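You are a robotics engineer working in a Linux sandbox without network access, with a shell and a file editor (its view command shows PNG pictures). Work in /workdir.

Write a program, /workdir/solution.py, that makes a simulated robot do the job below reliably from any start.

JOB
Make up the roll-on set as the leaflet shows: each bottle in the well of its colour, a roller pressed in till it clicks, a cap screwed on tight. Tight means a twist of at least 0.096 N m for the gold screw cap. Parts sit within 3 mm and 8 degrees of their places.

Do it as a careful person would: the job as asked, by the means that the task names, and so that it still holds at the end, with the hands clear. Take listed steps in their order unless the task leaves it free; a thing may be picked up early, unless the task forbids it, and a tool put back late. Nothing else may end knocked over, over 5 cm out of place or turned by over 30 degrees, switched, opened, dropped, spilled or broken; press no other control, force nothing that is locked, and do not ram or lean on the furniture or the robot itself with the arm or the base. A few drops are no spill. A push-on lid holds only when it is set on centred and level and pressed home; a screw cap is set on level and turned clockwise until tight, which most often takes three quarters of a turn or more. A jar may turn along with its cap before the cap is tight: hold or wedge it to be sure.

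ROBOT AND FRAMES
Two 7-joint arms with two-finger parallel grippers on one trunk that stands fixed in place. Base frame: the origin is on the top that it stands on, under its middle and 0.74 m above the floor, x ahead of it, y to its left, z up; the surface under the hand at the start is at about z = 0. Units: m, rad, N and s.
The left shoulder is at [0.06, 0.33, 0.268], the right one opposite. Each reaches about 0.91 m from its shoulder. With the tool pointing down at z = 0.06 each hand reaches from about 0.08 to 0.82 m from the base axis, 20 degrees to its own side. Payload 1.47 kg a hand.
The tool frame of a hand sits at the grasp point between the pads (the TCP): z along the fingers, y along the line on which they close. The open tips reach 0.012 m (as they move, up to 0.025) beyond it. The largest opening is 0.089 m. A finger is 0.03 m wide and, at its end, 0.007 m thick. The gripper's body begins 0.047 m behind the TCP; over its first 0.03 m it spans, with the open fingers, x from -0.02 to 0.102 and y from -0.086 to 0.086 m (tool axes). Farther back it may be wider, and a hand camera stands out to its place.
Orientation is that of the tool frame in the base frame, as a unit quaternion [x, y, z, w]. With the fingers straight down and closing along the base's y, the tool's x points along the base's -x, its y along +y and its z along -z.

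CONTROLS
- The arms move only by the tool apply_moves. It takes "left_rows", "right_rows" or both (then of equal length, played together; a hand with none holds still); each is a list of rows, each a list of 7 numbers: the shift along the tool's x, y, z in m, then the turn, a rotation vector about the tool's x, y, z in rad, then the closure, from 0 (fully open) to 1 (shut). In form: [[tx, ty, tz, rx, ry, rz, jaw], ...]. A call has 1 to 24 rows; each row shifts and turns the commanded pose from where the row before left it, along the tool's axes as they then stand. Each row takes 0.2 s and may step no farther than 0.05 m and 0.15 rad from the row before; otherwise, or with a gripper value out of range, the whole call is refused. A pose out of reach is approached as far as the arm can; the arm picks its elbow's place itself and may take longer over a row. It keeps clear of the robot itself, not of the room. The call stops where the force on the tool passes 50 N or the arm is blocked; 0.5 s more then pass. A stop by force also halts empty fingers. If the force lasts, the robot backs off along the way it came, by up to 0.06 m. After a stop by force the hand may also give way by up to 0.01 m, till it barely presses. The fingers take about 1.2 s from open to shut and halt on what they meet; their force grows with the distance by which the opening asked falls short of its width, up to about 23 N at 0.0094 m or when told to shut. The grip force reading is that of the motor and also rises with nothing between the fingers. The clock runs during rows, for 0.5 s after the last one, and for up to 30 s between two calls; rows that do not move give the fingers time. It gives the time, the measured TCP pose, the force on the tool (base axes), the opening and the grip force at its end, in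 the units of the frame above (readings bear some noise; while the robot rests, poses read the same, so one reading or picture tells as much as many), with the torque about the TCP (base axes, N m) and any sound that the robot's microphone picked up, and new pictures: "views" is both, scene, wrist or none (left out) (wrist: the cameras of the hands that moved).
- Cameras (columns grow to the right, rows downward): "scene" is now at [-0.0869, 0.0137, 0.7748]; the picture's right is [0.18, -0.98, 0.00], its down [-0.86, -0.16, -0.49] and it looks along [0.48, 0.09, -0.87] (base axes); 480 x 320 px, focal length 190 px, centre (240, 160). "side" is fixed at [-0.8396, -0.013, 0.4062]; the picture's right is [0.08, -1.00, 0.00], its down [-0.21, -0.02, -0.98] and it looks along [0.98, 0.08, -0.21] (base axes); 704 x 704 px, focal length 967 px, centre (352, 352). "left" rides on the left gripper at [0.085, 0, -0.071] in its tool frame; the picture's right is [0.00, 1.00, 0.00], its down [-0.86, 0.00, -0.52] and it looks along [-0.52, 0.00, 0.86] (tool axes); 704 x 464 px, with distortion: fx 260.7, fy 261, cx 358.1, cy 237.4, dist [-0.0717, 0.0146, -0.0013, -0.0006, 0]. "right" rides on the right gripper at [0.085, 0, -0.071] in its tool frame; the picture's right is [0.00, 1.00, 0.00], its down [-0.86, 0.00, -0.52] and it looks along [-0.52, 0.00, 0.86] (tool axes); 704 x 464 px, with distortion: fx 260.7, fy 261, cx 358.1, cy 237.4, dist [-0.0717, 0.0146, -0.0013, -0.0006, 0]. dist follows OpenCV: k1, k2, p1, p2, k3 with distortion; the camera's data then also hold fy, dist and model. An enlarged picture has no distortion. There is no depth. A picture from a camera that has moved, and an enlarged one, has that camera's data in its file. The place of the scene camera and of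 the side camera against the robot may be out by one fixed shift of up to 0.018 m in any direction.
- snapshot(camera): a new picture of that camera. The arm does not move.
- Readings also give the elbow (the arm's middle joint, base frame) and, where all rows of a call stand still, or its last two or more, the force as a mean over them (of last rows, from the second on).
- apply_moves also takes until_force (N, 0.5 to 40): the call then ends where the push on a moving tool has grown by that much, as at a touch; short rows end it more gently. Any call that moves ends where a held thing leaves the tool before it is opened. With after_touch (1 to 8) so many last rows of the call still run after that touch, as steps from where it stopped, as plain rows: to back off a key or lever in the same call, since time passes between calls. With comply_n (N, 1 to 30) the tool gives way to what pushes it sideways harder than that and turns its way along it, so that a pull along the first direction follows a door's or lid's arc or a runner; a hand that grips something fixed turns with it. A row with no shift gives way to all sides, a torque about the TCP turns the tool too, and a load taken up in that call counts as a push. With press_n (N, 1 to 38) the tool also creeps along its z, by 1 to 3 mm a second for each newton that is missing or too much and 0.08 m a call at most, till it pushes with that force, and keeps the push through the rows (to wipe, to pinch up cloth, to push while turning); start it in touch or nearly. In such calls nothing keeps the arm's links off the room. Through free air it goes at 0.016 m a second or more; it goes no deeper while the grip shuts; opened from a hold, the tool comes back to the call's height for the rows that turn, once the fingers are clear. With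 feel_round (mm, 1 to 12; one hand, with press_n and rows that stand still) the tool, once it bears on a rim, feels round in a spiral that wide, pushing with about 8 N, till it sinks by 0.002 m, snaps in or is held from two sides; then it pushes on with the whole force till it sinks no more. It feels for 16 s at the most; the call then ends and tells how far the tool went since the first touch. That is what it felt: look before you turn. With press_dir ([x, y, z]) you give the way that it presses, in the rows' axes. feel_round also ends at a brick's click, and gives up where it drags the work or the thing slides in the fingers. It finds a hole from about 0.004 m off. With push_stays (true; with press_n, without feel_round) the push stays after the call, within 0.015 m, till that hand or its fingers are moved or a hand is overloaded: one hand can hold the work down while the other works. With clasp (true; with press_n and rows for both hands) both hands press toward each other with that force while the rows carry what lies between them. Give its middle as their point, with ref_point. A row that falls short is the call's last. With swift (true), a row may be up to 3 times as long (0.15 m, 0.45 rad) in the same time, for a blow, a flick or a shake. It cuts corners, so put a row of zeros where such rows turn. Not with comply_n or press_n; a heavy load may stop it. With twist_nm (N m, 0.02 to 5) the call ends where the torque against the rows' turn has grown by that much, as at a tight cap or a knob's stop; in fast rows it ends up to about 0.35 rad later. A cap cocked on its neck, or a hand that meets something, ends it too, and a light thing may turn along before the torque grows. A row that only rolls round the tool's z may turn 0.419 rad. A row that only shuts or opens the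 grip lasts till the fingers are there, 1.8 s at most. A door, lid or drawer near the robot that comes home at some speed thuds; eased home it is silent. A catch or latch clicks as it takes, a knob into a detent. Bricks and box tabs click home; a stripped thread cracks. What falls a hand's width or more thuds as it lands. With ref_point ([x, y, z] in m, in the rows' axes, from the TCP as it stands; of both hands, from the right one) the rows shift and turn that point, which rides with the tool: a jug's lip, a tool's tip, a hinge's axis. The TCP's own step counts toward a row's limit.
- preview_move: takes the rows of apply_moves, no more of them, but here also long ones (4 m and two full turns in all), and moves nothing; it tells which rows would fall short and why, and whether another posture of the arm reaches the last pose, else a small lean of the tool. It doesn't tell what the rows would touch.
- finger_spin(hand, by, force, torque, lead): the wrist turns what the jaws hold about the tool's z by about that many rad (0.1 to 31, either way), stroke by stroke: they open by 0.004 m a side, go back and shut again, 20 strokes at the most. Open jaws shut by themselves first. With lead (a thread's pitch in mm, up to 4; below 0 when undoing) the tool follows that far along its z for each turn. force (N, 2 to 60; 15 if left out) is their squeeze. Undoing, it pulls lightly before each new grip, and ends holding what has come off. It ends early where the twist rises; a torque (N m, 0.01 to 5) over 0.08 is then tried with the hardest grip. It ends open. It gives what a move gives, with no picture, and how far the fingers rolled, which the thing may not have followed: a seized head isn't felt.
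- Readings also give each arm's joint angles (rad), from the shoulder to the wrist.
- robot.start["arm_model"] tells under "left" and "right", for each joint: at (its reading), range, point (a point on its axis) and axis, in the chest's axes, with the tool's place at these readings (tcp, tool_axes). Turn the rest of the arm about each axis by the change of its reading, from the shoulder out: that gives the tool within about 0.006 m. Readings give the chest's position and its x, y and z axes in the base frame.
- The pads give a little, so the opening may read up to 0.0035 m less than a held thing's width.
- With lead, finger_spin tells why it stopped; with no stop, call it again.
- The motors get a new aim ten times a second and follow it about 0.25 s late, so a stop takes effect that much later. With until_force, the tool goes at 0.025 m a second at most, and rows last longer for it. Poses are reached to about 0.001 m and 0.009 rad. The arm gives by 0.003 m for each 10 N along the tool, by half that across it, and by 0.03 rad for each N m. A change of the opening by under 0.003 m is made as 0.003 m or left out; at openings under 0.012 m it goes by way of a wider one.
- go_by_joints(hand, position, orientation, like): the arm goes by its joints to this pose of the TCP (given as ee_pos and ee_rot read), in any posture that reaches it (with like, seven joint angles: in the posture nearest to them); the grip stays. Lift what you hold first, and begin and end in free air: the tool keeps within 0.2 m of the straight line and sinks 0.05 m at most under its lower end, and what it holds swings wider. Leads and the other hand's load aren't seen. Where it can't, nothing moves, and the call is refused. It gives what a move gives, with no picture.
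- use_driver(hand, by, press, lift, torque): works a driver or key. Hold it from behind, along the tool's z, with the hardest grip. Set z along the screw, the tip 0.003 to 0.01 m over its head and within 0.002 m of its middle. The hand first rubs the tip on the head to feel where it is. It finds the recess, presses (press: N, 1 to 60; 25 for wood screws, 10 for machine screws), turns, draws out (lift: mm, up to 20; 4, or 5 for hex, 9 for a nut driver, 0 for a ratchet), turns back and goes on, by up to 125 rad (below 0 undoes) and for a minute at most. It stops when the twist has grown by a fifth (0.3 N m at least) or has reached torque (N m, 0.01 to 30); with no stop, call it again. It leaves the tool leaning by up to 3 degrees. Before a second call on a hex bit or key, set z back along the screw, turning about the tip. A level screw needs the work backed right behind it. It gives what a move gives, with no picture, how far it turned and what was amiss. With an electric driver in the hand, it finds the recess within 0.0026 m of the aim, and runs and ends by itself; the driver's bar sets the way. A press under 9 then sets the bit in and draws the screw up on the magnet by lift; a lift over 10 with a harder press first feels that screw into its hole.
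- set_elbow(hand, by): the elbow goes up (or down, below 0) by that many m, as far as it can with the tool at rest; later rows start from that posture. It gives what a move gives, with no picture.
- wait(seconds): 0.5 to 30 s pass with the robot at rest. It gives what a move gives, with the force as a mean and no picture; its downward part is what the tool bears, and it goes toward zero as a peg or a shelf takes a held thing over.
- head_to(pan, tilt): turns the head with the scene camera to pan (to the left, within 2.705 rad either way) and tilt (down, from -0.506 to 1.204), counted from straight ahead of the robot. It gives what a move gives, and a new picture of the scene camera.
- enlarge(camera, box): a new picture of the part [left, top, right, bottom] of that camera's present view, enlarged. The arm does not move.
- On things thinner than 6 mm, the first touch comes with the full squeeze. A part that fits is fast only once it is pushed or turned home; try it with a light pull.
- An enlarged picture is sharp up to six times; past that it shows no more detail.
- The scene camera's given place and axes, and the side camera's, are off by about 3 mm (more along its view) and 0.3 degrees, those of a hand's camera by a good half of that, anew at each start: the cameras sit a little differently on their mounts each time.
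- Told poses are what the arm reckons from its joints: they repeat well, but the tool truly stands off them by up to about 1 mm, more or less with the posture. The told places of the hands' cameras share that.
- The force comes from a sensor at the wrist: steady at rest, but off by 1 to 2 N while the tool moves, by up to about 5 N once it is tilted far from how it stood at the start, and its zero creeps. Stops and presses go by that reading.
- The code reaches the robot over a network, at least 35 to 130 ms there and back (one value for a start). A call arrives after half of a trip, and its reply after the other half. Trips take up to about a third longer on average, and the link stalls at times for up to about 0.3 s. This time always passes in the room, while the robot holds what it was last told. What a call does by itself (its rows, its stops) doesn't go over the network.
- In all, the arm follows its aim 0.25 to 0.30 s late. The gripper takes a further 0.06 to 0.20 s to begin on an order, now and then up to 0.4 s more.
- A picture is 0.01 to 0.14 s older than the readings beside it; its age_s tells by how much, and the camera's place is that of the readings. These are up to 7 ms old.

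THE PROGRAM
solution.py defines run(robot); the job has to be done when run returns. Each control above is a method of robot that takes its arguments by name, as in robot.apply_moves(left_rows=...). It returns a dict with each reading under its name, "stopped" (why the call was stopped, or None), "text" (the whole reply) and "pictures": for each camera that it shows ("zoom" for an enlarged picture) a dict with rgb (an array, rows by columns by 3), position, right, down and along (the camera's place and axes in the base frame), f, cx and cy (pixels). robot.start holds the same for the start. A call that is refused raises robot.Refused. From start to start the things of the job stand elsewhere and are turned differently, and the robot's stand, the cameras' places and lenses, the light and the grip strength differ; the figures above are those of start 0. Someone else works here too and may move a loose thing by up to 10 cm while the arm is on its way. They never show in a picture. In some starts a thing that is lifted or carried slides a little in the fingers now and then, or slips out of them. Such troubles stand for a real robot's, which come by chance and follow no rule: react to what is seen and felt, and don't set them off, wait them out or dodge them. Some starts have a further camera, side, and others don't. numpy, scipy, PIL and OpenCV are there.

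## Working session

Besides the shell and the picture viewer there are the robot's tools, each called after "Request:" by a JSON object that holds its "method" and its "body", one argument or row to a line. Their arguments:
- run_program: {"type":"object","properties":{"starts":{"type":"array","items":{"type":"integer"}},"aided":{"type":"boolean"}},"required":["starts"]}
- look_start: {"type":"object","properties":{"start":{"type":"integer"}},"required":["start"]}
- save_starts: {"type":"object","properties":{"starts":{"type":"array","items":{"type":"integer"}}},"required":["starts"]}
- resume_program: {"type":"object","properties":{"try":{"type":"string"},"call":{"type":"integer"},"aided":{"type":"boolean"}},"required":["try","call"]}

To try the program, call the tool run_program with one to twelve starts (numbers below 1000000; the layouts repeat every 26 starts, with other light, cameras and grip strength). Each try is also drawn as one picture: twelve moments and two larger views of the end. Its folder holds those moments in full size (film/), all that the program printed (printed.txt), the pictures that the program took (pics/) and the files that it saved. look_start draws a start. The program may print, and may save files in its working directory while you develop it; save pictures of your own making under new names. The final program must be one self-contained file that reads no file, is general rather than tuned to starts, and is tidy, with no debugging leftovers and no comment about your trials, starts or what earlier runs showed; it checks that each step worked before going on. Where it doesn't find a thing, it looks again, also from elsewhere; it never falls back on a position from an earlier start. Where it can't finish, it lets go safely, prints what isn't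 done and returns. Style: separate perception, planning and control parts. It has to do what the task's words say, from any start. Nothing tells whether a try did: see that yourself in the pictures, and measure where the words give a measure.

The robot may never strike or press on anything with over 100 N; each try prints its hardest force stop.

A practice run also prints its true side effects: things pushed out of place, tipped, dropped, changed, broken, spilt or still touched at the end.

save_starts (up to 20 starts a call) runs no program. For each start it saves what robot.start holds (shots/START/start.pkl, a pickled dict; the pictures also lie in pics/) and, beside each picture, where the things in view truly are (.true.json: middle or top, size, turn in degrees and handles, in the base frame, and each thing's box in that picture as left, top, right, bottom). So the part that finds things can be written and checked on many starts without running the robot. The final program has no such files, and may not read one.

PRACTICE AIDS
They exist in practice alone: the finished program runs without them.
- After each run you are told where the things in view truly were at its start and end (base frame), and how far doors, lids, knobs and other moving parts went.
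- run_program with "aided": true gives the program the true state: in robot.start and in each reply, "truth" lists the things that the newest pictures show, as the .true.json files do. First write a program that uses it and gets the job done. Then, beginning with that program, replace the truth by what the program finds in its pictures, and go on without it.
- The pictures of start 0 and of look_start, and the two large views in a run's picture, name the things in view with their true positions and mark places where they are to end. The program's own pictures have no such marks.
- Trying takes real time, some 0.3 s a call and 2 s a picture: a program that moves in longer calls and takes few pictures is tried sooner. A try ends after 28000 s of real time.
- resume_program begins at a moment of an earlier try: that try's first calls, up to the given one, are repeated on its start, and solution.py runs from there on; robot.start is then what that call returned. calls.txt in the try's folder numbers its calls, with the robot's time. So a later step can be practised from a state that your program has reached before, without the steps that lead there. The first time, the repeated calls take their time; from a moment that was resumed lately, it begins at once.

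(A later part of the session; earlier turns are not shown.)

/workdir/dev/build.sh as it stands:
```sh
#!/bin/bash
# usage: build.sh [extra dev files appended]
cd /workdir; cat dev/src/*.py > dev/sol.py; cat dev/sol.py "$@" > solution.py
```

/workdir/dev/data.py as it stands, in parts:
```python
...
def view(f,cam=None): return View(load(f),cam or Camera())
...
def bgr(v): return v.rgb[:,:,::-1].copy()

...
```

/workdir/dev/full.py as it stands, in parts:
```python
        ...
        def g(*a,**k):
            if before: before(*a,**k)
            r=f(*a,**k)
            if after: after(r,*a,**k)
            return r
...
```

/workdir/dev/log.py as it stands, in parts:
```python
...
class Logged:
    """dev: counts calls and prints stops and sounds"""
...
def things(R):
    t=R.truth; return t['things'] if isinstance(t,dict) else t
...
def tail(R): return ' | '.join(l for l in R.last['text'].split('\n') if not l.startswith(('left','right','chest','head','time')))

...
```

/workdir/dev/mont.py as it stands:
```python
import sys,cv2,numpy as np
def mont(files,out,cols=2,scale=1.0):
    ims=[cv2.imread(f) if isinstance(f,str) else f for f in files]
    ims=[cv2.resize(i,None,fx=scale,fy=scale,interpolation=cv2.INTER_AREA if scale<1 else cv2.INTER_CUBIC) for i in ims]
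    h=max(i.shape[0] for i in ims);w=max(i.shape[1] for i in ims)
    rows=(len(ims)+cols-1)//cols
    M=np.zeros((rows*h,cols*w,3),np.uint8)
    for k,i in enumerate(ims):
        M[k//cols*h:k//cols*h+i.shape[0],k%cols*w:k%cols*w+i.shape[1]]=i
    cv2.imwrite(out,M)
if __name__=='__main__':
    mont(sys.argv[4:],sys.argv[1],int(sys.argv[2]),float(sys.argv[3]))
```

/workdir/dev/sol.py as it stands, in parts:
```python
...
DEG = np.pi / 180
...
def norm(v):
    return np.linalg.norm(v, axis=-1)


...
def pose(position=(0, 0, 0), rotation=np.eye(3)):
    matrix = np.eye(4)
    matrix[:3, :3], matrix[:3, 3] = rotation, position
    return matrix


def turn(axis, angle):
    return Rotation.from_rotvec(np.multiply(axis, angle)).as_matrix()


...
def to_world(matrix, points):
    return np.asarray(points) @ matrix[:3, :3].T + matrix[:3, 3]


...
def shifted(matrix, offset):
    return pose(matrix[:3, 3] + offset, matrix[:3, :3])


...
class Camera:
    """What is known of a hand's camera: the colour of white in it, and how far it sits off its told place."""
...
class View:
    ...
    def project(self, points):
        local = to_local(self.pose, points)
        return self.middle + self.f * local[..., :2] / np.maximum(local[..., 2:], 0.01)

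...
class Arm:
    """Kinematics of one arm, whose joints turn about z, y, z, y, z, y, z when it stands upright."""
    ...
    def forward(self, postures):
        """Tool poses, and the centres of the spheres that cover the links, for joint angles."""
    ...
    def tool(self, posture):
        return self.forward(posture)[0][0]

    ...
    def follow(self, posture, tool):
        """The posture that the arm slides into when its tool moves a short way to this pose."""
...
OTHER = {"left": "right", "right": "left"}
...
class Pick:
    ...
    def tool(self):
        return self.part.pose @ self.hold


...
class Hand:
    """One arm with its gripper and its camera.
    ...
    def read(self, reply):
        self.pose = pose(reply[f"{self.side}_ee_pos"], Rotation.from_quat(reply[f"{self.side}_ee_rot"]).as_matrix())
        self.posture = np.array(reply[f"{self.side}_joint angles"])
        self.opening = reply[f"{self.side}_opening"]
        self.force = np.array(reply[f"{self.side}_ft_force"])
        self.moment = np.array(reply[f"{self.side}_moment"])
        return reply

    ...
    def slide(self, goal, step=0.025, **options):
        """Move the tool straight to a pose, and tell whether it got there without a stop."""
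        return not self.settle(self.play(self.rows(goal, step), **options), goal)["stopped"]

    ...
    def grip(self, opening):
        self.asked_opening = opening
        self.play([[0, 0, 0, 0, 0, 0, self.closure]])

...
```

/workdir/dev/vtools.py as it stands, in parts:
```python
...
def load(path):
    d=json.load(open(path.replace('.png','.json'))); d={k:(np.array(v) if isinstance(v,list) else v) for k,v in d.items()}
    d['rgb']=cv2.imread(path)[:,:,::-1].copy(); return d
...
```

View /workdir/dev/m1.png

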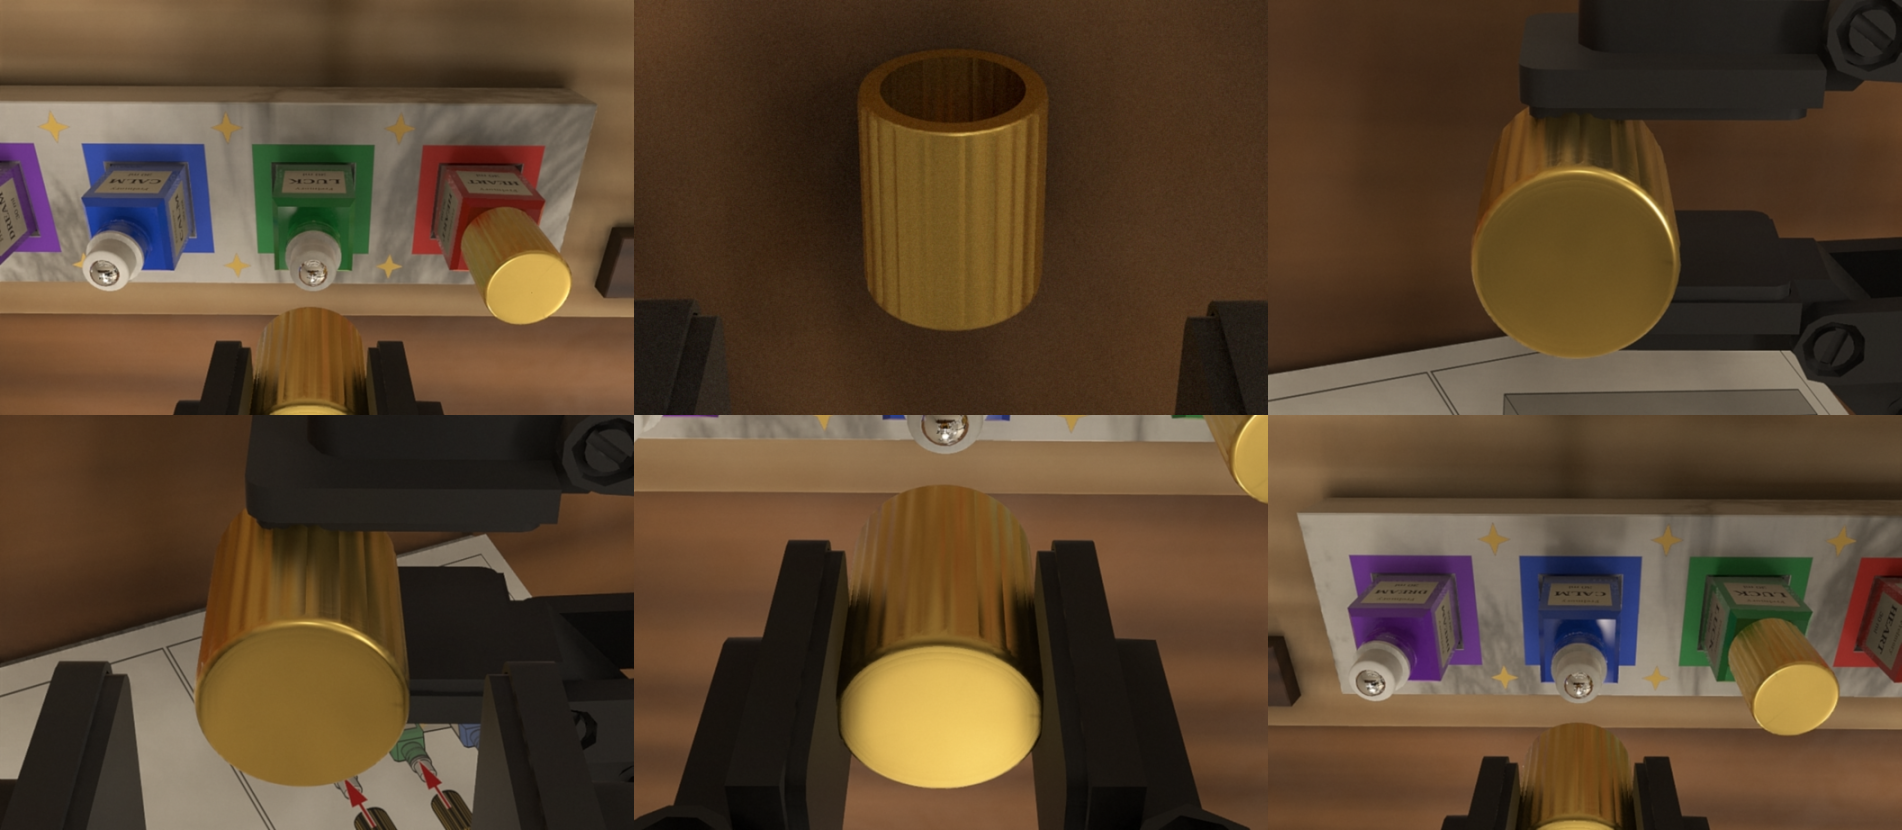

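```bash
cd /workdir/dev; export OMP_NUM_THREADS=1 OPENBLAS_NUM_THREADS=1; python - <<'E'
from data import *
d='/workdir/runs/047_start75'
st=pickle.load(open(d+'/ckpt_432.pkl','rb')); cam=Camera(st['hands']['right']['white'],st['hands']['right']['offset'])
ims=[]
def L(c,yaw):
    LR=turn(Z,(yaw+180)*DEG); return pose(np.array(c)+LR@(0,0.0965,0),LR)
for f in ('510','512'):
    v=view(f'{d}/pics/{f}_zoom.png',cam); im=bgr(v)
    for P,col in ((st['leaflet'],(0,255,0)),(L((0.513,-0.069,0),-130),(255,0,0)),(L((0.529,-0.073,0),-133),(0,0,255))):
        px=v.project(to_world(P,[(0,0,0.001),(0.21,0,0.001),(0.21,-0.057,0.1)])).round().astype(np.int32); cv2.polylines(im,[px],False,col,1,cv2.LINE_AA)
    ims.append(im)
cv2.imwrite('m1.png',np.hstack(ims))
E
```

```text
(no output)
```

View /workdir/dev/m1.png

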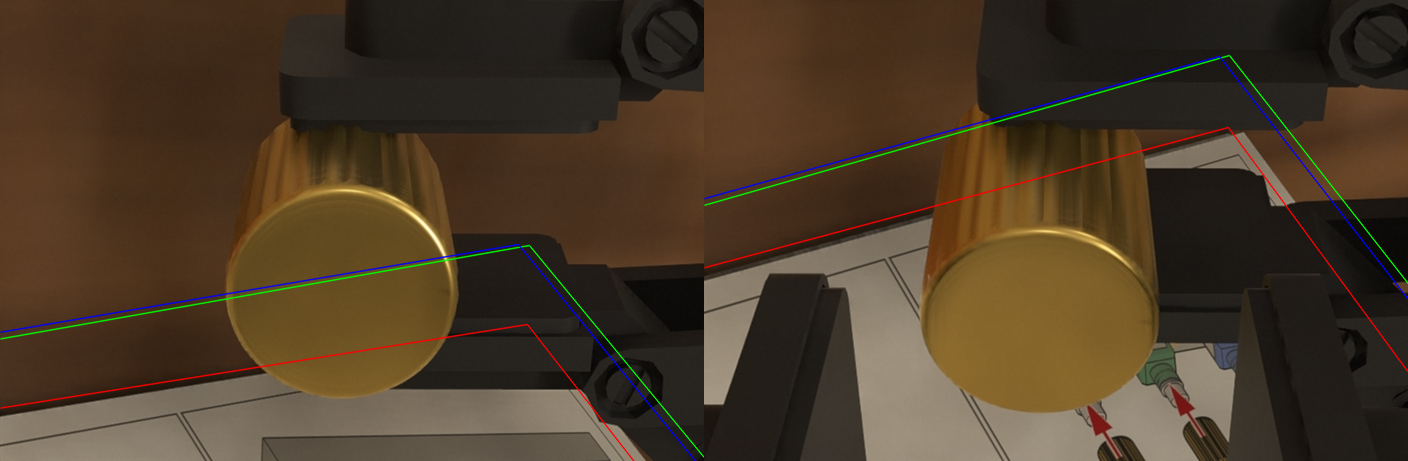

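```bash
cd /workdir/dev; awk '$1>=410 && $1<=434 && $4=="left"' ../runs/047_start75/trace.txt | tail -3 | cut -c1-330; cat > e15.py <<'E'


def run(robot):
    R=Logged(robot); H={s:Hand(R,s) for s in OTHER}
    def leaf(tag):
        rep=R.snapshot(camera='scene'); t=[t for t in things(R) if 'leaflet' in t['name']]
        print(tag,R.last['time'],t and (t[0]['centre'],t[0]['yaw']))
    def go(side,q,tag):
        t0=R.wait(seconds=0.5)['time']; ok=H[side].go(np.array(q),None,0); print('  ',ok,'took %.2f'%(R.last['time']-t0),H[side].posture); leaf(tag)
    leaf('start')
    go('left',[-0.68,-0.665,0.354,2.288,0.216,1.49,2.902],'park')
    H['left'].grip(0.039); H['right'].grip(0.038)
    go('right',[0.787,0.204,0.271,1.958,-0.061,0.997,1.002],'433')
    go('left',[0.001,0.486,0.168,1.744,-0.099,0.92,-2.578],'434')
    go('left',[-0.03,0.485,0.204,1.747,-0.113,0.922,-2.562],'439')
    H['left'].grip(0.025)
    go('right',[1.029,-0.664,-0.354,2.287,-0.216,1.49,-2.902],'441')
    go('left',[0.231,0.262,0.08,2.19,0.865,1.093,0.782],'442')
    go('right',[0.991,-0.405,-0.252,2.419,0.783,0.825,-0.081],'443')
    go('right',[0.952,-0.147,-0.149,2.552,1.783,0.159,2.738],'444')
E
./build.sh dev/log.py dev/e15.py
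```

```text
416 695.6 go_by_joints left {'position': [0.355, 0.382, 0.33], 'like': [-0.68, -0.665, 0.354, 2.288, 0.216, 1.49, 2.902]} -> [0.3557, 0.3825, 0.3299] [-0.686, -0.661, 0.358, 2.283, 0.216, 1.492, 2.901] [0.0, 0.3, -0.5] 0.036 
433 778.4 apply_moves left {'left_rows': [0.0, 0.0, 0.0, 0.0, 0.0, 0.0, 1, 0.57]} -> [0.3559, 0.3817, 0.33] [-0.684, -0.661, 0.361, 2.283, 0.215, 1.492, 2.902] [0.0, 0.2, -0.4] 0.0391 
434 785.5 go_by_joints left {'position': [0.631, 0.246, 0.11], 'like': [0.001, 0.486, 0.168, 1.744, -0.099, 0.92, -2.578]} -> [0.6311, 0.2456, 0.1107] [-0.016, 0.487, 0.187, 1.74, -0.105, 0.923, -2.58] [0.1, 0.3, -0.3] 0.0391 
```

Request:
{"method": "run_program", "body": {
  "starts": [75],
  "aided": true
}}

```text
start 75: the program ran to its end; ended at 47 s after 28 calls; force stops 0; side effects: none; picture: runs/048_start75/film.png
truly, at the start (base frame, m): purple roll-on bottle middle [0.496, 0.211, 0.042], turned -62.0 degrees; blue roll-on bottle middle [0.322, 0.314, 0.014], turned -148.0 degrees; green roll-on bottle middle [0.198, -0.182, 0.014], turned 20.0 degrees; red roll-on bottle middle [0.394, 0.008, 0.014], turned 144.0 degrees; roller ball insert middle [0.351, -0.011, 0.008], turned 1.0 degrees; roller ball insert middle [0.563, 0.465, 0.009], turned -148.0 degrees; roller ball insert middle [0.198, -0.02, 0.018], turned 90.0 degrees; roller ball insert middle [0.1, 0.026, 0.008], turned 174.0 degrees; gold screw cap middle [0.649, 0.252, 0.013], turned 110.0 degrees; gold screw cap middle [0.575, 0.365, 0.022], turned -23.0 degrees; gold screw cap middle [0.194, -0.084, 0.022], turned -56.0 degrees; gold screw cap middle [0.103, -0.059, 0.022], turned -157.0 degrees; roll-on set leaflet middle [0.513, -0.069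, 0.133], turned -130.0 degrees; marble oil stand middle [0.339, 0.134, 0.024], turned -135.0 degrees; roll-on board middle [0.339, 0.134, 0.011], turned -135.0 degrees
truly, at the end (base frame, m): purple roll-on bottle middle [0.496, 0.211, 0.042], turned -62.0 degrees; blue roll-on bottle middle [0.322, 0.314, 0.014], turned -148.0 degrees; green roll-on bottle middle [0.198, -0.182, 0.014], turned 20.0 degrees; red roll-on bottle middle [0.394, 0.008, 0.014], turned 144.0 degrees; roller ball insert middle [0.351, -0.011, 0.008], turned 1.0 degrees; roller ball insert middle [0.563, 0.465, 0.009], turned -148.0 degrees; roller ball insert middle [0.198, -0.02, 0.018], turned 90.0 degrees; roller ball insert middle [0.1, 0.026, 0.008], turned 174.0 degrees; gold screw cap middle [0.649, 0.252, 0.013], turned 110.0 degrees; gold screw cap middle [0.575, 0.365, 0.022], turned -23.0 degrees; gold screw cap middle [0.194, -0.084, 0.022], turned -56.0 degrees; gold screw cap middle [0.103, -0.059, 0.022], turned -157.0 degrees; marble oil stand middle [0.339, 0.134, 0.024], turned -135.0 degrees; roll-on set leaflet middle [0.513, -0.069, 0.133], turned -130.0 degrees; roll-on board middle [0.339, 0.134, 0.011], turned -135.0 degrees
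start 0.0 ([0.513, -0.069, 0.133], -130.0)
   True took 1.60 [-0.688 -0.668  0.358  2.288  0.22   1.492  2.897]
park 2.9 ([0.513, -0.069, 0.133], -130.0)
   True took 4.70 [ 0.782  0.201  0.278  1.963 -0.063  0.993  1.002]
433 12.3 ([0.513, -0.069, 0.133], -130.0)
   True took 7.00 [-0.045  0.492  0.22   1.74  -0.126  0.927 -2.562]
434 20.6 ([0.513, -0.069, 0.133], -130.0)
   True took 0.90 [-0.045  0.487  0.222  1.744 -0.124  0.927 -2.559]
439 22.8 ([0.513, -0.069, 0.133], -130.0)
   True took 5.20 [ 1.026 -0.667 -0.353  2.29  -0.215  1.487 -2.902]
441 30.6 ([0.513, -0.069, 0.133], -130.0)
   True took 4.60 [0.253 0.26  0.059 2.19  0.867 1.094 0.778]
442 36.5 ([0.513, -0.069, 0.133], -130.0)
   True took 4.00 [ 0.997 -0.407 -0.257  2.419  0.777  0.824 -0.072]
443 41.8 ([0.513, -0.069, 0.133], -130.0)
   True took 4.00 [ 0.934 -0.148 -0.136  2.553  1.792  0.164  2.726]
444 47.1 ([0.513, -0.069, 0.133], -130.0)
```

```bash
cd /workdir/dev; cat > e16.py <<'E'


def run(robot):
    st=pickle.load(open('/workdir/runs/047_start75/ckpt_432.pkl','rb'))
    class Shim:
        start=st['start']; Refused=robot.Refused
        def __getattr__(self,n): return getattr(robot,n)
    R=Logged(Shim()); H={s:Hand(R,s) for s in OTHER}
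    for h in H.values(): h.read(robot.start)
    def leaf(tag):
        rep=R.snapshot(camera='scene'); t=[t for t in things(R) if 'leaflet' in t['name']]
        print(tag,R.last['time'],t and (t[0]['centre'],t[0]['yaw']))
    def go(side,q,tag):
        t0=R.wait(seconds=0.5)['time']; ok=H[side].go(np.array(q),None,0); print('  ',ok,'took %.2f'%(R.last['time']-t0),H[side].posture,tail(R)); leaf(tag)
    leaf('start')
    go('left',[0.231,0.262,0.08,2.19,0.865,1.093,0.782],'442')
    go('right',[0.991,-0.405,-0.252,2.419,0.783,0.825,-0.081],'443')
    go('right',[0.952,-0.147,-0.149,2.552,1.783,0.159,2.738],'444')
E
./build.sh dev/log.py dev/e16.py
```

```text
(no output)
```

Request:
{"method": "resume_program", "body": {
  "try": "047_start75",
  "call": 441,
  "aided": true
}}

```text
start 75: the program ran to its end; ended at 814 s after 10 calls; force stops 0; side effects: oils cap is still touched; picture: runs/049_start75/film.png
truly, at the start (base frame, m): purple roll-on bottle middle [0.496, 0.211, 0.042], turned -62.0 degrees; blue roll-on bottle middle [0.322, 0.314, 0.014], turned -148.0 degrees; green roll-on bottle middle [0.198, -0.182, 0.014], turned 20.0 degrees; red roll-on bottle middle [0.394, 0.008, 0.014], turned 144.0 degrees; roller ball insert middle [0.351, -0.011, 0.008], turned 1.0 degrees; roller ball insert middle [0.563, 0.465, 0.009], turned -148.0 degrees; roller ball insert middle [0.198, -0.02, 0.018], turned 90.0 degrees; roller ball insert middle [0.1, 0.026, 0.008], turned 174.0 degrees; gold screw cap middle [0.649, 0.252, 0.013], turned 110.0 degrees; gold screw cap middle [0.575, 0.365, 0.022], turned -23.0 degrees; gold screw cap middle [0.194, -0.084, 0.022], turned -56.0 degrees; gold screw cap middle [0.103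, -0.059, 0.022], turned -157.0 degrees; roll-on set leaflet middle [0.513, -0.069, 0.133], turned -130.0 degrees; marble oil stand middle [0.339, 0.134, 0.024], turned -135.0 degrees; roll-on board middle [0.339, 0.134, 0.011], turned -135.0 degrees
truly, at the end (base frame, m): purple roll-on bottle middle [0.408, 0.202, 0.052], turned -45.0 degrees; blue roll-on bottle middle [0.362, 0.157, 0.052], turned 134.0 degrees; green roll-on bottle middle [0.317, 0.112, 0.052], turned 43.0 degrees; red roll-on bottle middle [0.272, 0.066, 0.052], turned 43.0 degrees; roller ball insert middle [0.271, 0.067, 0.089], turned 39.0 degrees; roller ball insert middle [0.362, 0.157, 0.088], turned 17.0 degrees; roller ball insert middle [0.317, 0.112, 0.088], turned 55.0 degrees; roller ball insert middle [0.408, 0.202, 0.088], turned 154.0 degrees; gold screw cap middle [0.41, 0.04, 0.113], turned -51.0 degrees; gold screw cap middle [0.317, 0.112, 0.09], turned -129.0 degrees; gold screw cap middle [0.272, 0.066, 0.09], turned 43.0 degrees; gold screw cap middle [0.103, -0.059, 0.022], turned -157.0 degrees; marble oil stand middle [0.34, 0.134, 0.024], turned -135.0 degrees; roll-on set leaflet middle [0.528, -0.073, 0.133], turned -133.0 degrees; roll-on board middle [0.34, 0.134, 0.011], turned -135.0 degrees
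start 0.0 ([0.513, -0.069, 0.133], -130.0)
   True took 5.00 [0.218 0.264 0.093 2.189 0.857 1.094 0.787] 
442 803.7 ([0.528, -0.073, 0.133], -133.0)
   True took 4.10 [ 1.005 -0.408 -0.265  2.421  0.777  0.82  -0.079] 
443 809.0 ([0.528, -0.073, 0.133], -133.0)
   True took 4.10 [ 0.89  -0.147 -0.089  2.555  1.777  0.168  2.751] 
444 814.3 ([0.528, -0.073, 0.133], -133.0)
```

```bash
cd /workdir/dev; export OMP_NUM_THREADS=1 OPENBLAS_NUM_THREADS=1; cat > t44.py <<'E'
from data import *
import re,ast,collections
rows=[]
for d in sorted(glob.glob('/workdir/runs/047_*')+glob.glob('/workdir/runs/039_*')+glob.glob('/workdir/runs/038_*')):
    if not glob.glob(d+'/ckpt_*.pkl'): continue
    st=pickle.load(open(glob.glob(d+'/ckpt_*.pkl')[0],'rb'))
    A={s:Arm(st['start']['arm_model'][s],np.array(st['start']['chest position'])) for s in OTHER}
    ref={int(l.split()[0][1:]) for l in open(d+'/events.txt') if 'refused' in l}
    prev={}; last=(0,0,'',''); shut={s:False for s in OTHER}
    for l in open(d+'/trace.txt'):
        w=l.split(); n=int(w[0]); t=float(w[1]); s=w[3]; r=l.split('->')[1]; g=re.findall(r'\[[^\]]*\]',r); q=np.array(ast.literal_eval(g[1])); op=float(r.split(']')[3].split()[0])
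        if w[2]=='apply_moves': shut[s]=re.findall(r'\[[^\]]*\]',l)[0].endswith('1.0]') and op>0.005
        if w[2]=='go_by_joints' and s in prev and last[0]==n-1 and n-1 not in ref:
            T,_=A[s].forward(np.linspace(prev[s],q,20)); P=T[:,:3,3]; path=norm(np.diff(P,axis=0)).sum()
            rows.append(dict(run=d.split('/')[-1],n=n,side=s,dt=t-last[1],chain=last[2]=='go_by_joints' and last[3]==s,after=last[2],dq=np.abs(q-prev[s]),path=path,load=shut[s],P=P,a=prev[s],b=q))
        prev[s]=q; last=(n,t,w[2],s)
pickle.dump(rows,open('durs.pkl','wb'))
for r in rows: r['res']=r['dt']-0.8-max(1.135*r['dq'].max(),0.1)
for load in (0,1):
    R=[r for r in rows if r['chain'] and r['load']==load and r['dq'].max()>0.8]
    print('load',load,len(R),sorted(collections.Counter(round(r['res'],1) for r in R).items()))
    for r in R:
        if r['res']>0.25: print('  ',r['run'],r['n'],r['side'],'res %.2f'%r['res'],r['dq'].round(2),'path %.2f'%r['path'],r['P'][0].round(2),r['P'][-1].round(2),'zmin %.3f'%r['P'][:,2].min())
E
python t44.py | cut -c1-200 | head -90
```

```text
load 0 275 [(np.float64(-0.1), 55), (np.float64(-0.0), 138), (np.float64(0.1), 40), (np.float64(0.2), 16), (np.float64(0.3), 2), (np.float64(0.4), 1), (np.float64(0.5), 1), (np.float64(0.7), 9), (np.f
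   038_start41 216 right res 0.69 [0.1  0.55 0.21 0.14 0.31 0.8  0.23] path 0.35 [0.38 0.22 0.2 ] [ 0.49 -0.07  0.31] zmin 0.199
   038_start41 673 right res 0.44 [0.06 0.08 0.33 0.11 0.7  0.71 1.38] path 0.23 [ 0.32 -0.28  0.33] [ 0.43 -0.14  0.42] zmin 0.330
   038_start43 160 left res 0.87 [0.45 0.56 0.97 0.22 0.08 0.45 1.  ] path 0.70 [0.18 0.76 0.38] [0.5  0.28 0.15] zmin 0.150
   038_start43 433 left res 0.26 [0.14 0.08 0.06 0.29 1.36 1.11 1.04] path 0.25 [0.58 0.34 0.39] [0.45 0.31 0.32] zmin 0.321
   039_start49 105 right res 0.73 [0.06 0.46 0.24 0.06 1.08 0.61 1.12] path 0.28 [0.46 0.01 0.36] [ 0.32 -0.18  0.33] zmin 0.329
   039_start49 392 right res 0.73 [0.07 0.35 0.17 0.03 0.85 0.72 0.09] path 0.35 [ 0.44 -0.01  0.34] [0.22 0.16 0.17] zmin 0.168
   039_start67 569 right res 0.51 [0.02 0.18 0.65 0.27 0.34 0.96 0.26] path 0.44 [ 0.31 -0.04  0.52] [-0.11 -0.1   0.51] zmin 0.507
   039_start67 588 right res 0.78 [0.45 0.18 0.18 0.27 1.14 1.25 0.7 ] path 0.29 [ 0.46 -0.05  0.29] [ 0.18 -0.03  0.32] zmin 0.293
   039_start67 667 right res 0.68 [0.15 0.35 0.35 0.24 0.64 0.08 0.9 ] path 0.14 [-0.19 -0.21  0.14] [-0.05 -0.2   0.12] zmin 0.116
   039_start67 757 right res 0.77 [0.39 0.44 1.43 0.11 2.58 0.65 1.83] path 0.47 [-0.31 -0.36 -0.01] [-0.02 -0.17  0.13] zmin -0.014
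   039_start68 385 left res 4.78 [0.28 0.12 0.35 0.01 0.66 0.9  0.36] path 0.26 [0.36 0.28 0.33] [0.54 0.29 0.47] zmin 0.329
   039_start72 194 left res 5.14 [1.33 0.88 0.25 0.25 0.24 0.61 4.2 ] path 0.48 [0.36 0.28 0.33] [ 0.29 -0.12  0.14] zmin 0.140
   039_start72 561 right res 0.78 [0.02 0.05 0.15 0.1  1.42 1.07 1.01] path 0.30 [ 0.28 -0.15  0.17] [0.37 0.03 0.2 ] zmin 0.168
   039_start72 562 right res 0.74 [0.09 0.06 0.05 0.09 1.47 1.06 0.98] path 0.43 [0.37 0.03 0.2 ] [ 0.1  -0.17  0.12] zmin 0.112
   047_start75 474 right res 0.33 [0.13 0.17 0.32 0.21 1.2  1.06 1.56] path 0.47 [0.4  0.02 0.36] [ 0.1  -0.09  0.12] zmin 0.119
   047_start81 256 left res 0.81 [0.26 0.43 1.05 0.08 0.65 0.25 0.63] path 0.52 [0.4  0.7  0.38] [0.49 0.22 0.32] zmin 0.320
   047_start83 595 right res 0.72 [1.   0.62 0.39 0.01 0.06 1.39 0.03] path 0.44 [0.38 0.12 0.29] [ 0.32 -0.28  0.33] zmin 0.292
   047_start93 100 right res 0.69 [0.12 0.55 0.18 0.14 0.32 0.8  0.24] path 0.35 [0.38 0.23 0.2 ] [ 0.49 -0.07  0.31] zmin 0.200
   047_start93 149 right res 0.76 [0.29 0.1  0.09 0.22 0.87 1.09 0.21] path 0.35 [ 0.59 -0.07  0.46] [ 0.33 -0.14  0.26] zmin 0.257
   047_start93 233 right res 0.79 [0.14 0.54 0.17 0.14 0.31 0.8  0.24] path 0.35 [0.38 0.22 0.2 ] [ 0.49 -0.07  0.31] zmin 0.199
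   047_start93 407 right res 0.73 [0.35 0.42 0.06 0.02 0.86 0.74 0.08] path 0.43 [ 0.48 -0.09  0.32] [0.22 0.17 0.17] zmin 0.172
   047_start93 550 right res 1.52 [0.28 0.11 0.68 0.13 1.14 1.07 2.19] path 0.36 [ 0.32 -0.28  0.33] [ 0.42 -0.06  0.44] zmin 0.330
   047_start94 108 right res 0.83 [0.02 0.32 0.13 0.33 1.21 0.73 0.18] path 0.31 [0.26 0.16 0.45] [0.22 0.16 0.17] zmin 0.168
   047_start98 128 right res 0.75 [1.36 0.8  0.84 0.11 0.02 0.41 0.04] path 0.29 [ 0.34 -0.07  0.15] [ 0.32 -0.28  0.33] zmin 0.147
   047_start98 206 left res 4.45 [1.36 0.88 0.29 0.25 0.24 0.6  4.18] path 0.48 [0.36 0.28 0.33] [ 0.29 -0.12  0.14] zmin 0.140
   047_start99 308 left res 0.69 [1.15 0.38 0.55 0.18 1.09 0.02 0.02] path 0.32 [0.18 0.28 0.42] [0.45 0.31 0.32] zmin 0.320
load 1 379 [(np.float64(-0.2), 2), (np.float64(-0.1), 70), (np.float64(0.0), 151), (np.float64(0.1), 77), (np.float64(0.2), 24), (np.float64(0.3), 10), (np.float64(0.4), 13), (np.float64(0.5), 4), (np
   038_start35 355 left res 0.41 [0.77 0.44 0.28 0.22 1.08 1.23 1.31] path 0.26 [0.56 0.26 0.18] [0.35 0.3  0.1 ] zmin 0.096
   038_start36 496 left res 0.35 [0.31 0.27 0.64 0.11 0.16 0.04 1.1 ] path 0.20 [0.27 0.13 0.18] [0.29 0.3  0.1 ] zmin 0.100
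   038_start37 283 right res 0.56 [0.62 0.06 0.08 0.45 0.59 1.19 2.59] path 0.25 [0.44 0.07 0.23] [0.26 0.18 0.16] zmin 0.162
   038_start37 408 right res 0.69 [0.12 0.4  0.07 0.02 0.8  0.76 0.03] path 0.25 [ 0.46 -0.    0.33] [ 0.32 -0.18  0.33] zmin 0.327
   038_start37 409 right res 0.80 [0.08 1.05 0.24 0.6  0.26 0.42 4.41] path 0.39 [ 0.32 -0.18  0.33] [0.36 0.16 0.18] zmin 0.177
   038_start37 434 right res 0.71 [0.76 0.63 0.35 0.25 0.61 0.26 1.05] path 0.29 [0.39 0.04 0.27] [0.26 0.22 0.1 ] zmin 0.100
   038_start39 115 left res 0.36 [0.06 0.3  0.2  0.68 0.33 0.34 2.41] path 0.36 [0.4  0.36 0.41] [0.28 0.22 0.11] zmin 0.109
   038_start40 187 right res 0.31 [0.15 0.46 0.01 0.1  0.66 1.14 0.29] path 0.15 [0.23 0.1  0.19] [0.26 0.18 0.11] zmin 0.109
   038_start40 263 right res 0.30 [0.64 1.02 0.21 0.1  0.29 1.05 0.5 ] path 0.35 [ 0.39 -0.01  0.35] [0.26 0.18 0.11] zmin 0.110
   038_start40 328 left res 0.45 [0.68 0.38 0.21 0.26 1.06 1.12 1.28] path 0.22 [0.54 0.24 0.14] [0.35 0.3  0.1 ] zmin 0.094
   038_start41 690 right res 0.69 [1.06 0.22 1.47 0.25 2.39 0.27 0.76] path 0.50 [ 0.24 -0.12  0.14] [0.21 0.13 0.48] zmin 0.137
   038_start41 691 right res 0.56 [0.06 1.18 0.27 0.52 0.53 0.32 1.02] path 0.34 [0.21 0.13 0.48] [0.33 0.25 0.2 ] zmin 0.201
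   038_start42 617 left res 0.34 [0.85 0.92 0.04 0.49 0.72 0.36 2.07] path 0.13 [0.27 0.24 0.16] [0.35 0.3  0.1 ] zmin 0.101
   038_start43 136 left res 0.33 [0.13 0.1  0.25 0.8  0.72 0.31 2.88] path 0.36 [0.66 0.38 0.23] [0.35 0.3  0.1 ] zmin 0.099
   038_start44 220 right res 1.08 [0.11 0.37 0.21 0.08 0.17 0.36 1.17] path 0.17 [0.4  0.08 0.27] [0.39 0.03 0.11] zmin 0.110
   038_start44 319 left res 0.45 [0.67 0.37 0.19 0.25 1.05 1.12 1.28] path 0.22 [0.54 0.24 0.14] [0.35 0.3  0.1 ] zmin 0.094
   038_start44 426 right res 0.38 [0.26 0.4  0.31 0.11 0.19 0.81 0.59] path 0.11 [0.27 0.17 0.14] [0.32 0.25 0.16] zmin 0.137
   039_start47 308 left res 1.01 [0.23 0.2  0.23 0.85 0.59 0.11 2.19] path 0.33 [0.53 0.36 0.28] [0.28 0.22 0.11] zmin 0.110
   039_start47 323 right res 0.59 [0.06 0.02 0.1  0.18 0.59 0.3  0.97] path 0.10 [0.38 0.23 0.22] [0.46 0.19 0.28] zmin 0.224
   039_start49 64 right res 0.48 [1.14 0.5  0.72 0.24 0.03 1.43 1.06] path 0.32 [0.38 0.02 0.24] [0.26 0.26 0.11] zmin 0.109
   039_start49 237 left res 0.29 [1.07 0.26 0.17 0.23 0.53 0.28 0.96] path 0.30 [ 0.2  -0.02  0.24] [0.28 0.22 0.11] zmin 0.109
   039_start49 405 right res 0.62 [0.01 0.04 0.02 0.11 0.59 0.32 1.04] path 0.10 [0.36 0.22 0.23] [0.43 0.17 0.28] zmin 0.227
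   039_start49 406 right res 0.63 [0.18 0.07 0.23 0.22 1.18 0.61 2.09] path 0.17 [0.43 0.17 0.28] [0.32 0.11 0.3 ] zmin 0.281
   039_start49 469 left res 1.23 [0.05 0.22 0.04 0.72 0.46 0.14 2.  ] path 0.36 [0.46 0.28 0.41] [0.28 0.22 0.11] zmin 0.110
   039_start63 155 left res 0.27 [0.78 0.81 0.54 0.15 0.99 0.27 0.99] path 0.13 [0.21 0.29 0.15] [0.28 0.22 0.11] zmin 0.110
   039_start63 398 right res 0.50 [0.59 0.07 0.1  0.45 0.61 1.21 2.56] path 0.25 [0.44 0.07 0.23] [0.26 0.18 0.16] zmin 0.160
   039_start67 159 right res 1.26 [0.03 0.41 0.05 0.2  1.71 0.18 0.78] path 0.17 [0.55 0.2  0.18] [0.43 0.13 0.21] zmin 0.177
   039_start67 461 right res 0.71 [0.27 0.59 0.39 0.05 0.22 0.62 4.66] path 0.34 [ 0.32 -0.28  0.33] [ 0.27 -0.    0.18] zmin 0.177
   039_start68 299 right res 0.85 [0.08 1.3  0.19 0.94 0.31 0.32 4.36] path 0.46 [ 0.32 -0.18  0.33] [0.41 0.2  0.16] zmin 0.162
   039_start68 368 right res 0.58 [0.03 0.01 0.05 0.06 0.56 0.21 1.07] path 0.07 [0.34 0.2  0.18] [0.39 0.17 0.19] zmin 0.176
   039_start68 369 right res 0.28 [0.1  0.03 0.15 0.11 1.15 0.42 2.13] path 0.12 [0.39 0.17 0.19] [0.32 0.11 0.18] zmin 0.174
   039_start72 571 right res 0.37 [0.27 0.24 0.14 0.3  0.38 0.55 0.82] path 0.21 [0.17 0.07 0.11] [0.26 0.25 0.16] zmin 0.114
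   039_start73 267 left res 0.99 [0.01 0.26 0.46 0.67 0.2  0.08 1.07] path 0.45 [0.45 0.47 0.41] [0.28 0.22 0.11] zmin 0.110
   039_start73 890 left res 0.37 [0.23 0.42 0.09 0.53 0.37 0.11 1.17] path 0.38 [0.43 0.19 0.43] [0.28 0.22 0.11] zmin 0.110
   047_start75 65 right res 0.47 [1.18 0.5  0.77 0.24 0.11 1.44 0.98] path 0.33 [0.38 0.02 0.24] [0.26 0.26 0.11] zmin 0.109
   047_start75 370 right res 0.73 [0.47 1.05 0.06 0.13 0.42 1.74 0.98] path 0.32 [ 0.2  -0.1   0.24] [0.26 0.18 0.11] zmin 0.113
   047_start76 301 right res 0.62 [0.26 1.05 0.03 0.86 0.96 0.85 1.74] path 0.38 [ 0.26 -0.08  0.16] [0.4  0.26 0.15] zmin 0.148
   047_start76 350 right res 0.86 [0.07 0.46 0.27 0.06 0.91 0.74 0.14] path 0.27 [0.47 0.   0.34] [ 0.32 -0.18  0.33] zmin 0.330
   047_start76 387 right res 0.86 [0.03 0.46 0.18 0.07 1.01 0.71 0.22] path 0.39 [0.26 0.19 0.13] [0.48 0.01 0.35] zmin 0.129
   047_start76 467 right res 0.72 [0.05 0.45 0.17 0.07 1.04 0.71 0.26] path 0.39 [0.26 0.19 0.13] [0.48 0.01 0.36] zmin 0.130
   047_start78 466 right res 0.68 [0.54 1.2  0.8  0.09 0.21 1.96 0.19] path 0.38 [ 0.1  -0.08  0.32] [0.26 0.18 0.11] zmin 0.112
   047_start81 105 left res 0.36 [0.17 0.15 0.21 0.9  0.66 0.31 2.94] path 0.37 [0.68 0.35 0.23] [0.35 0.3  0.1 ] zmin 0.098
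   047_start81 279 left res 0.37 [0.27 0.39 0.12 0.24 0.88 0.99 1.52] path 0.21 [0.53 0.14 0.21] [0.42 0.06 0.11] zmin 0.109
   047_start89 680 right res 0.82 [0.14 1.22 0.24 0.62 0.62 0.06 0.36] path 0.44 [ 0.36 -0.07  0.38] [0.3  0.24 0.1 ] zmin 0.102
   047_start91 110 left res 0.35 [0.08 0.31 0.19 0.67 0.32 0.34 2.42] path 0.36 [0.39 0.36 0.41] [0.28 0.22 0.11] zmin 0.109
   047_start91 444 right res 0.91 [0.62 0.04 0.37 0.37 0.09 0.87 0.66] path 0.11 [0.29 0.3  0.19] [0.26 0.26 0.11] zmin 0.107
   047_start93 63 left res 0.35 [0.12 0.07 0.08 0.24 0.14 0.57 0.92] path 0.28 [ 0.27 -0.12  0.18] [0.26 0.15 0.1 ] zmin 0.099
   047_start93 524 right res 0.38 [0.02 0.08 0.03 0.12 0.55 0.14 0.81] path 0.02 [0.48 0.03 0.26] [0.48 0.02 0.23] zmin 0.235
   047_start93 525 right res 0.28 [0.17 0.17 0.09 0.24 1.12 0.28 1.6 ] path 0.15 [0.48 0.02 0.23] [0.36 0.09 0.18] zmin 0.176
   047_start93 656 right res 0.34 [0.19 0.69 0.41 0.16 0.31 0.64 1.99] path 0.37 [ 0.32 -0.29  0.33] [0.32 0.05 0.22] zmin 0.224
   047_start94 60 right res 0.42 [1.06 0.56 0.76 0.35 0.26 1.56 1.57] path 0.28 [ 0.34 -0.01  0.24] [0.26 0.18 0.11] zmin 0.105
   047_start94 123 right res 0.36 [0.06 1.04 0.41 0.61 0.19 0.4  4.71] path 0.39 [ 0.32 -0.18  0.33] [0.36 0.16 0.18] zmin 0.184
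   047_start98 458 right res 0.86 [0.33 0.25 0.35 0.17 0.15 0.34 1.62] path 0.27 [ 0.15 -0.09  0.09] [0.22 0.07 0.29] zmin 0.094
   047_start98 515 right res 0.83 [0.01 0.86 0.12 0.55 0.04 0.27 0.26] path 0.24 [ 0.18 -0.04  0.22] [0.22 0.16 0.11] zmin 0.111
   047_start99 185 right res 0.87 [0.82 0.2  0.28 0.54 0.48 0.29 0.17] path 0.48 [0.62 0.06 0.39] [0.25 0.17 0.12] zmin 0.117
```

```bash
cd /workdir/dev; cat > e16.py <<'E'


def run(robot):
    st=pickle.load(open('/workdir/runs/047_start75/ckpt_432.pkl','rb'))
    class Shim:
        start=st['start']; Refused=robot.Refused
        def __getattr__(self,n): return getattr(robot,n)
    R=Logged(Shim()); H={s:Hand(R,s) for s in OTHER}
    for h in H.values(): h.read(robot.start)
    h=H['left']; h.asked_opening=0
    def leaf(tag):
        rep=R.snapshot(camera='scene'); t=[t for t in things(R) if 'leaflet' in t['name']]
        print('leaflet',tag,t and (t[0]['centre'],t[0]['yaw']))
    def go(q,tag=''):
        t0=R.wait(seconds=0.5)['time']; a=h.posture; ok=h.go(np.array(q),None,0); dt=R.last['time']-t0
        print('  ',tag,ok,'res %.2f'%(dt-0.8-1.135*np.abs(h.posture-a).max()),h.pose[:3,3],h.opening)
    a=h.posture.copy(); b=np.array([0.231,0.262,0.08,2.19,0.865,1.093,0.782])
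    for s in np.linspace(0,1,7)[1:]: go(a+s*(b-a),'sixth')
    print(R.last['text']); leaf('sixths')
    for s in (0.5,0): go(a+s*(b-a),'half')
    leaf('halves')
    def up(q,dz): 
        for _ in range(4): q=h.arm.follow(q,shifted(h.arm.tool(q),dz/4*Z))
        return q
    for dz in (0.15,0.08,0.04,0.02):
        go(up(a,dz),'to a+%.2f'%dz); go(up(b,dz),'AB'); go(up(a,dz),'BA'); leaf(dz)
    go(a); go(b,'AB0'); leaf(0); go(a,'BA0'); leaf(0)
    h.slide(shifted(h.pose,-0.075*Z)); h.grip(0.039); h.slide(shifted(h.pose,0.075*Z)); go(a); go(b,'AB empty'); leaf(0); go(a,'BA empty'); h.grip(0); go(b,'AB shut'); leaf(0)
E
./build.sh dev/log.py dev/e16.py
```

```text
(no output)
```

Request:
{"method": "resume_program", "body": {
  "try": "047_start75",
  "call": 441,
  "aided": true
}}

```text
start 75: the program ran to its end; ended at 920 s after 68 calls; force stops 0; side effects: none; picture: runs/050_start75/film.png
truly, at the start (base frame, m): purple roll-on bottle middle [0.496, 0.211, 0.042], turned -62.0 degrees; blue roll-on bottle middle [0.322, 0.314, 0.014], turned -148.0 degrees; green roll-on bottle middle [0.198, -0.182, 0.014], turned 20.0 degrees; red roll-on bottle middle [0.394, 0.008, 0.014], turned 144.0 degrees; roller ball insert middle [0.351, -0.011, 0.008], turned 1.0 degrees; roller ball insert middle [0.563, 0.465, 0.009], turned -148.0 degrees; roller ball insert middle [0.198, -0.02, 0.018], turned 90.0 degrees; roller ball insert middle [0.1, 0.026, 0.008], turned 174.0 degrees; gold screw cap middle [0.649, 0.252, 0.013], turned 110.0 degrees; gold screw cap middle [0.575, 0.365, 0.022], turned -23.0 degrees; gold screw cap middle [0.194, -0.084, 0.022], turned -56.0 degrees; gold screw cap middle [0.103, -0.059, 0.022],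 turned -157.0 degrees; roll-on set leaflet middle [0.513, -0.069, 0.133], turned -130.0 degrees; marble oil stand middle [0.339, 0.134, 0.024], turned -135.0 degrees; roll-on board middle [0.339, 0.134, 0.011], turned -135.0 degrees
truly, at the end (base frame, m): purple roll-on bottle middle [0.408, 0.202, 0.052], turned -45.0 degrees; blue roll-on bottle middle [0.362, 0.157, 0.052], turned 134.0 degrees; green roll-on bottle middle [0.317, 0.112, 0.052], turned 43.0 degrees; red roll-on bottle middle [0.272, 0.066, 0.052], turned 43.0 degrees; roller ball insert middle [0.362, 0.157, 0.088], turned 17.0 degrees; roller ball insert middle [0.408, 0.202, 0.088], turned 154.0 degrees; gold screw cap middle [0.646, 0.249, 0.013], turned 110.0 degrees; gold screw cap middle [0.317, 0.112, 0.09], turned -129.0 degrees; gold screw cap middle [0.272, 0.066, 0.09], turned 43.0 degrees; gold screw cap middle [0.103, -0.059, 0.022], turned -157.0 degrees; marble oil stand middle [0.34, 0.134, 0.024], turned -135.0 degrees; roll-on board middle [0.34, 0.134, 0.011], turned -135.0 degrees; roll-on set leaflet middle [0.528, -0.074, 0.133], turned -133.0 degrees
  sixth True res 0.07 [0.5181 0.1486 0.0946] 0.0252
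   sixth True res 0.16 [0.4831 0.118  0.0969] 0.0252
   sixth True res 0.06 [0.4519 0.0897 0.1028] 0.0252
   sixth True res 0.17 [0.4232 0.0634 0.1099] 0.0252
time: 813.5
left_ee_pos: [0.4232, 0.0634, 0.1099]
left_ee_rot: [0.8, 0.462, -0.331, 0.191]
left_ft_force: [0.5, -0.1, -0.3]
left_moment: [0.0, 0.07, -0.08]
left_opening: 0.0252
left_grasp_force: 26.8
left_joint angles: [0.25, 0.262, 0.061, 2.19, 0.869, 1.096, 0.78]
left_elbow: [0.182, 0.2961, 0.538]
right_ee_pos: [0.3193, -0.1799, 0.3296]
right_ee_rot: [-0.261, 0.965, 0.001, 0.0]
right_ft_force: [-0.3, 0.9, -0.4]
right_moment: [-0.12, -0.03, 0.01]
right_opening: 0.0377
right_grasp_force: 0.1
right_joint angles: [1.044, -0.668, -0.363, 2.288, -0.222, 1.491, -2.897]
right_elbow: [0.0041, -0.4629, 0.5281]
chest position: [-0.0002, -0.0, 0.268]
chest axes: [[1.0, 0.0, 0.0], [0.0, 1.0, 0.0], [0.0, 0.0, 1.0]]
head pan, tilt: [0.037, 1.073]
leaflet sixths ([0.513, -0.069, 0.133], -130.0)
   half True res 0.22 [0.5178 0.1488 0.0944] 0.0252
   half True res 0.12 [0.6302 0.2454 0.1109] 0.0252
leaflet halves ([0.513, -0.069, 0.133], -130.0)
   to a+0.15 True res 0.07 [0.6301 0.2456 0.2613] 0.0252
   AB True res 0.30 [0.424  0.0638 0.2605] 0.0252
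   BA True res 0.20 [0.6301 0.2451 0.2599] 0.0252
leaflet 0.15 ([0.513, -0.069, 0.133], -130.0)
   to a+0.08 True res 0.09 [0.6307 0.246  0.1905] 0.0252
   AB True res 0.14 [0.4238 0.0646 0.19  ] 0.0252
   BA True res 0.25 [0.6303 0.2453 0.1913] 0.0252
leaflet 0.08 ([0.513, -0.069, 0.133], -130.0)
   to a+0.04 True res 0.09 [0.6302 0.2457 0.1506] 0.0252
   AB True res 0.23 [0.4231 0.064  0.1506] 0.0252
   BA True res 0.22 [0.6308 0.2452 0.1507] 0.0252
leaflet 0.04 ([0.515, -0.07, 0.133], -130.0)
   to a+0.02 True res 0.14 [0.6305 0.2452 0.131 ] 0.0252
   AB True res 0.27 [0.4235 0.0637 0.1304] 0.0252
   BA True res 0.26 [0.6309 0.2453 0.1309] 0.0252
leaflet 0.02 ([0.522, -0.072, 0.133], -132.0)
    True res 0.15 [0.63   0.2454 0.1103] 0.0252
   AB0 True res 0.32 [0.4237 0.0636 0.1104] 0.0252
leaflet 0 ([0.528, -0.074, 0.133], -133.0)
   BA0 True res 0.32 [0.6311 0.2451 0.1108] 0.0252
leaflet 0 ([0.528, -0.074, 0.133], -133.0)
    True res 0.10 [0.6309 0.2457 0.1111] 0.0391
   AB empty True res 0.02 [0.4237 0.0639 0.1105] 0.0391
leaflet 0 ([0.528, -0.074, 0.133], -133.0)
   BA empty True res 0.02 [0.6309 0.2454 0.1112] 0.0391
   AB shut True res 0.03 [0.4239 0.0635 0.1099] 0.0
leaflet 0 ([0.528, -0.074, 0.133], -133.0)
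```

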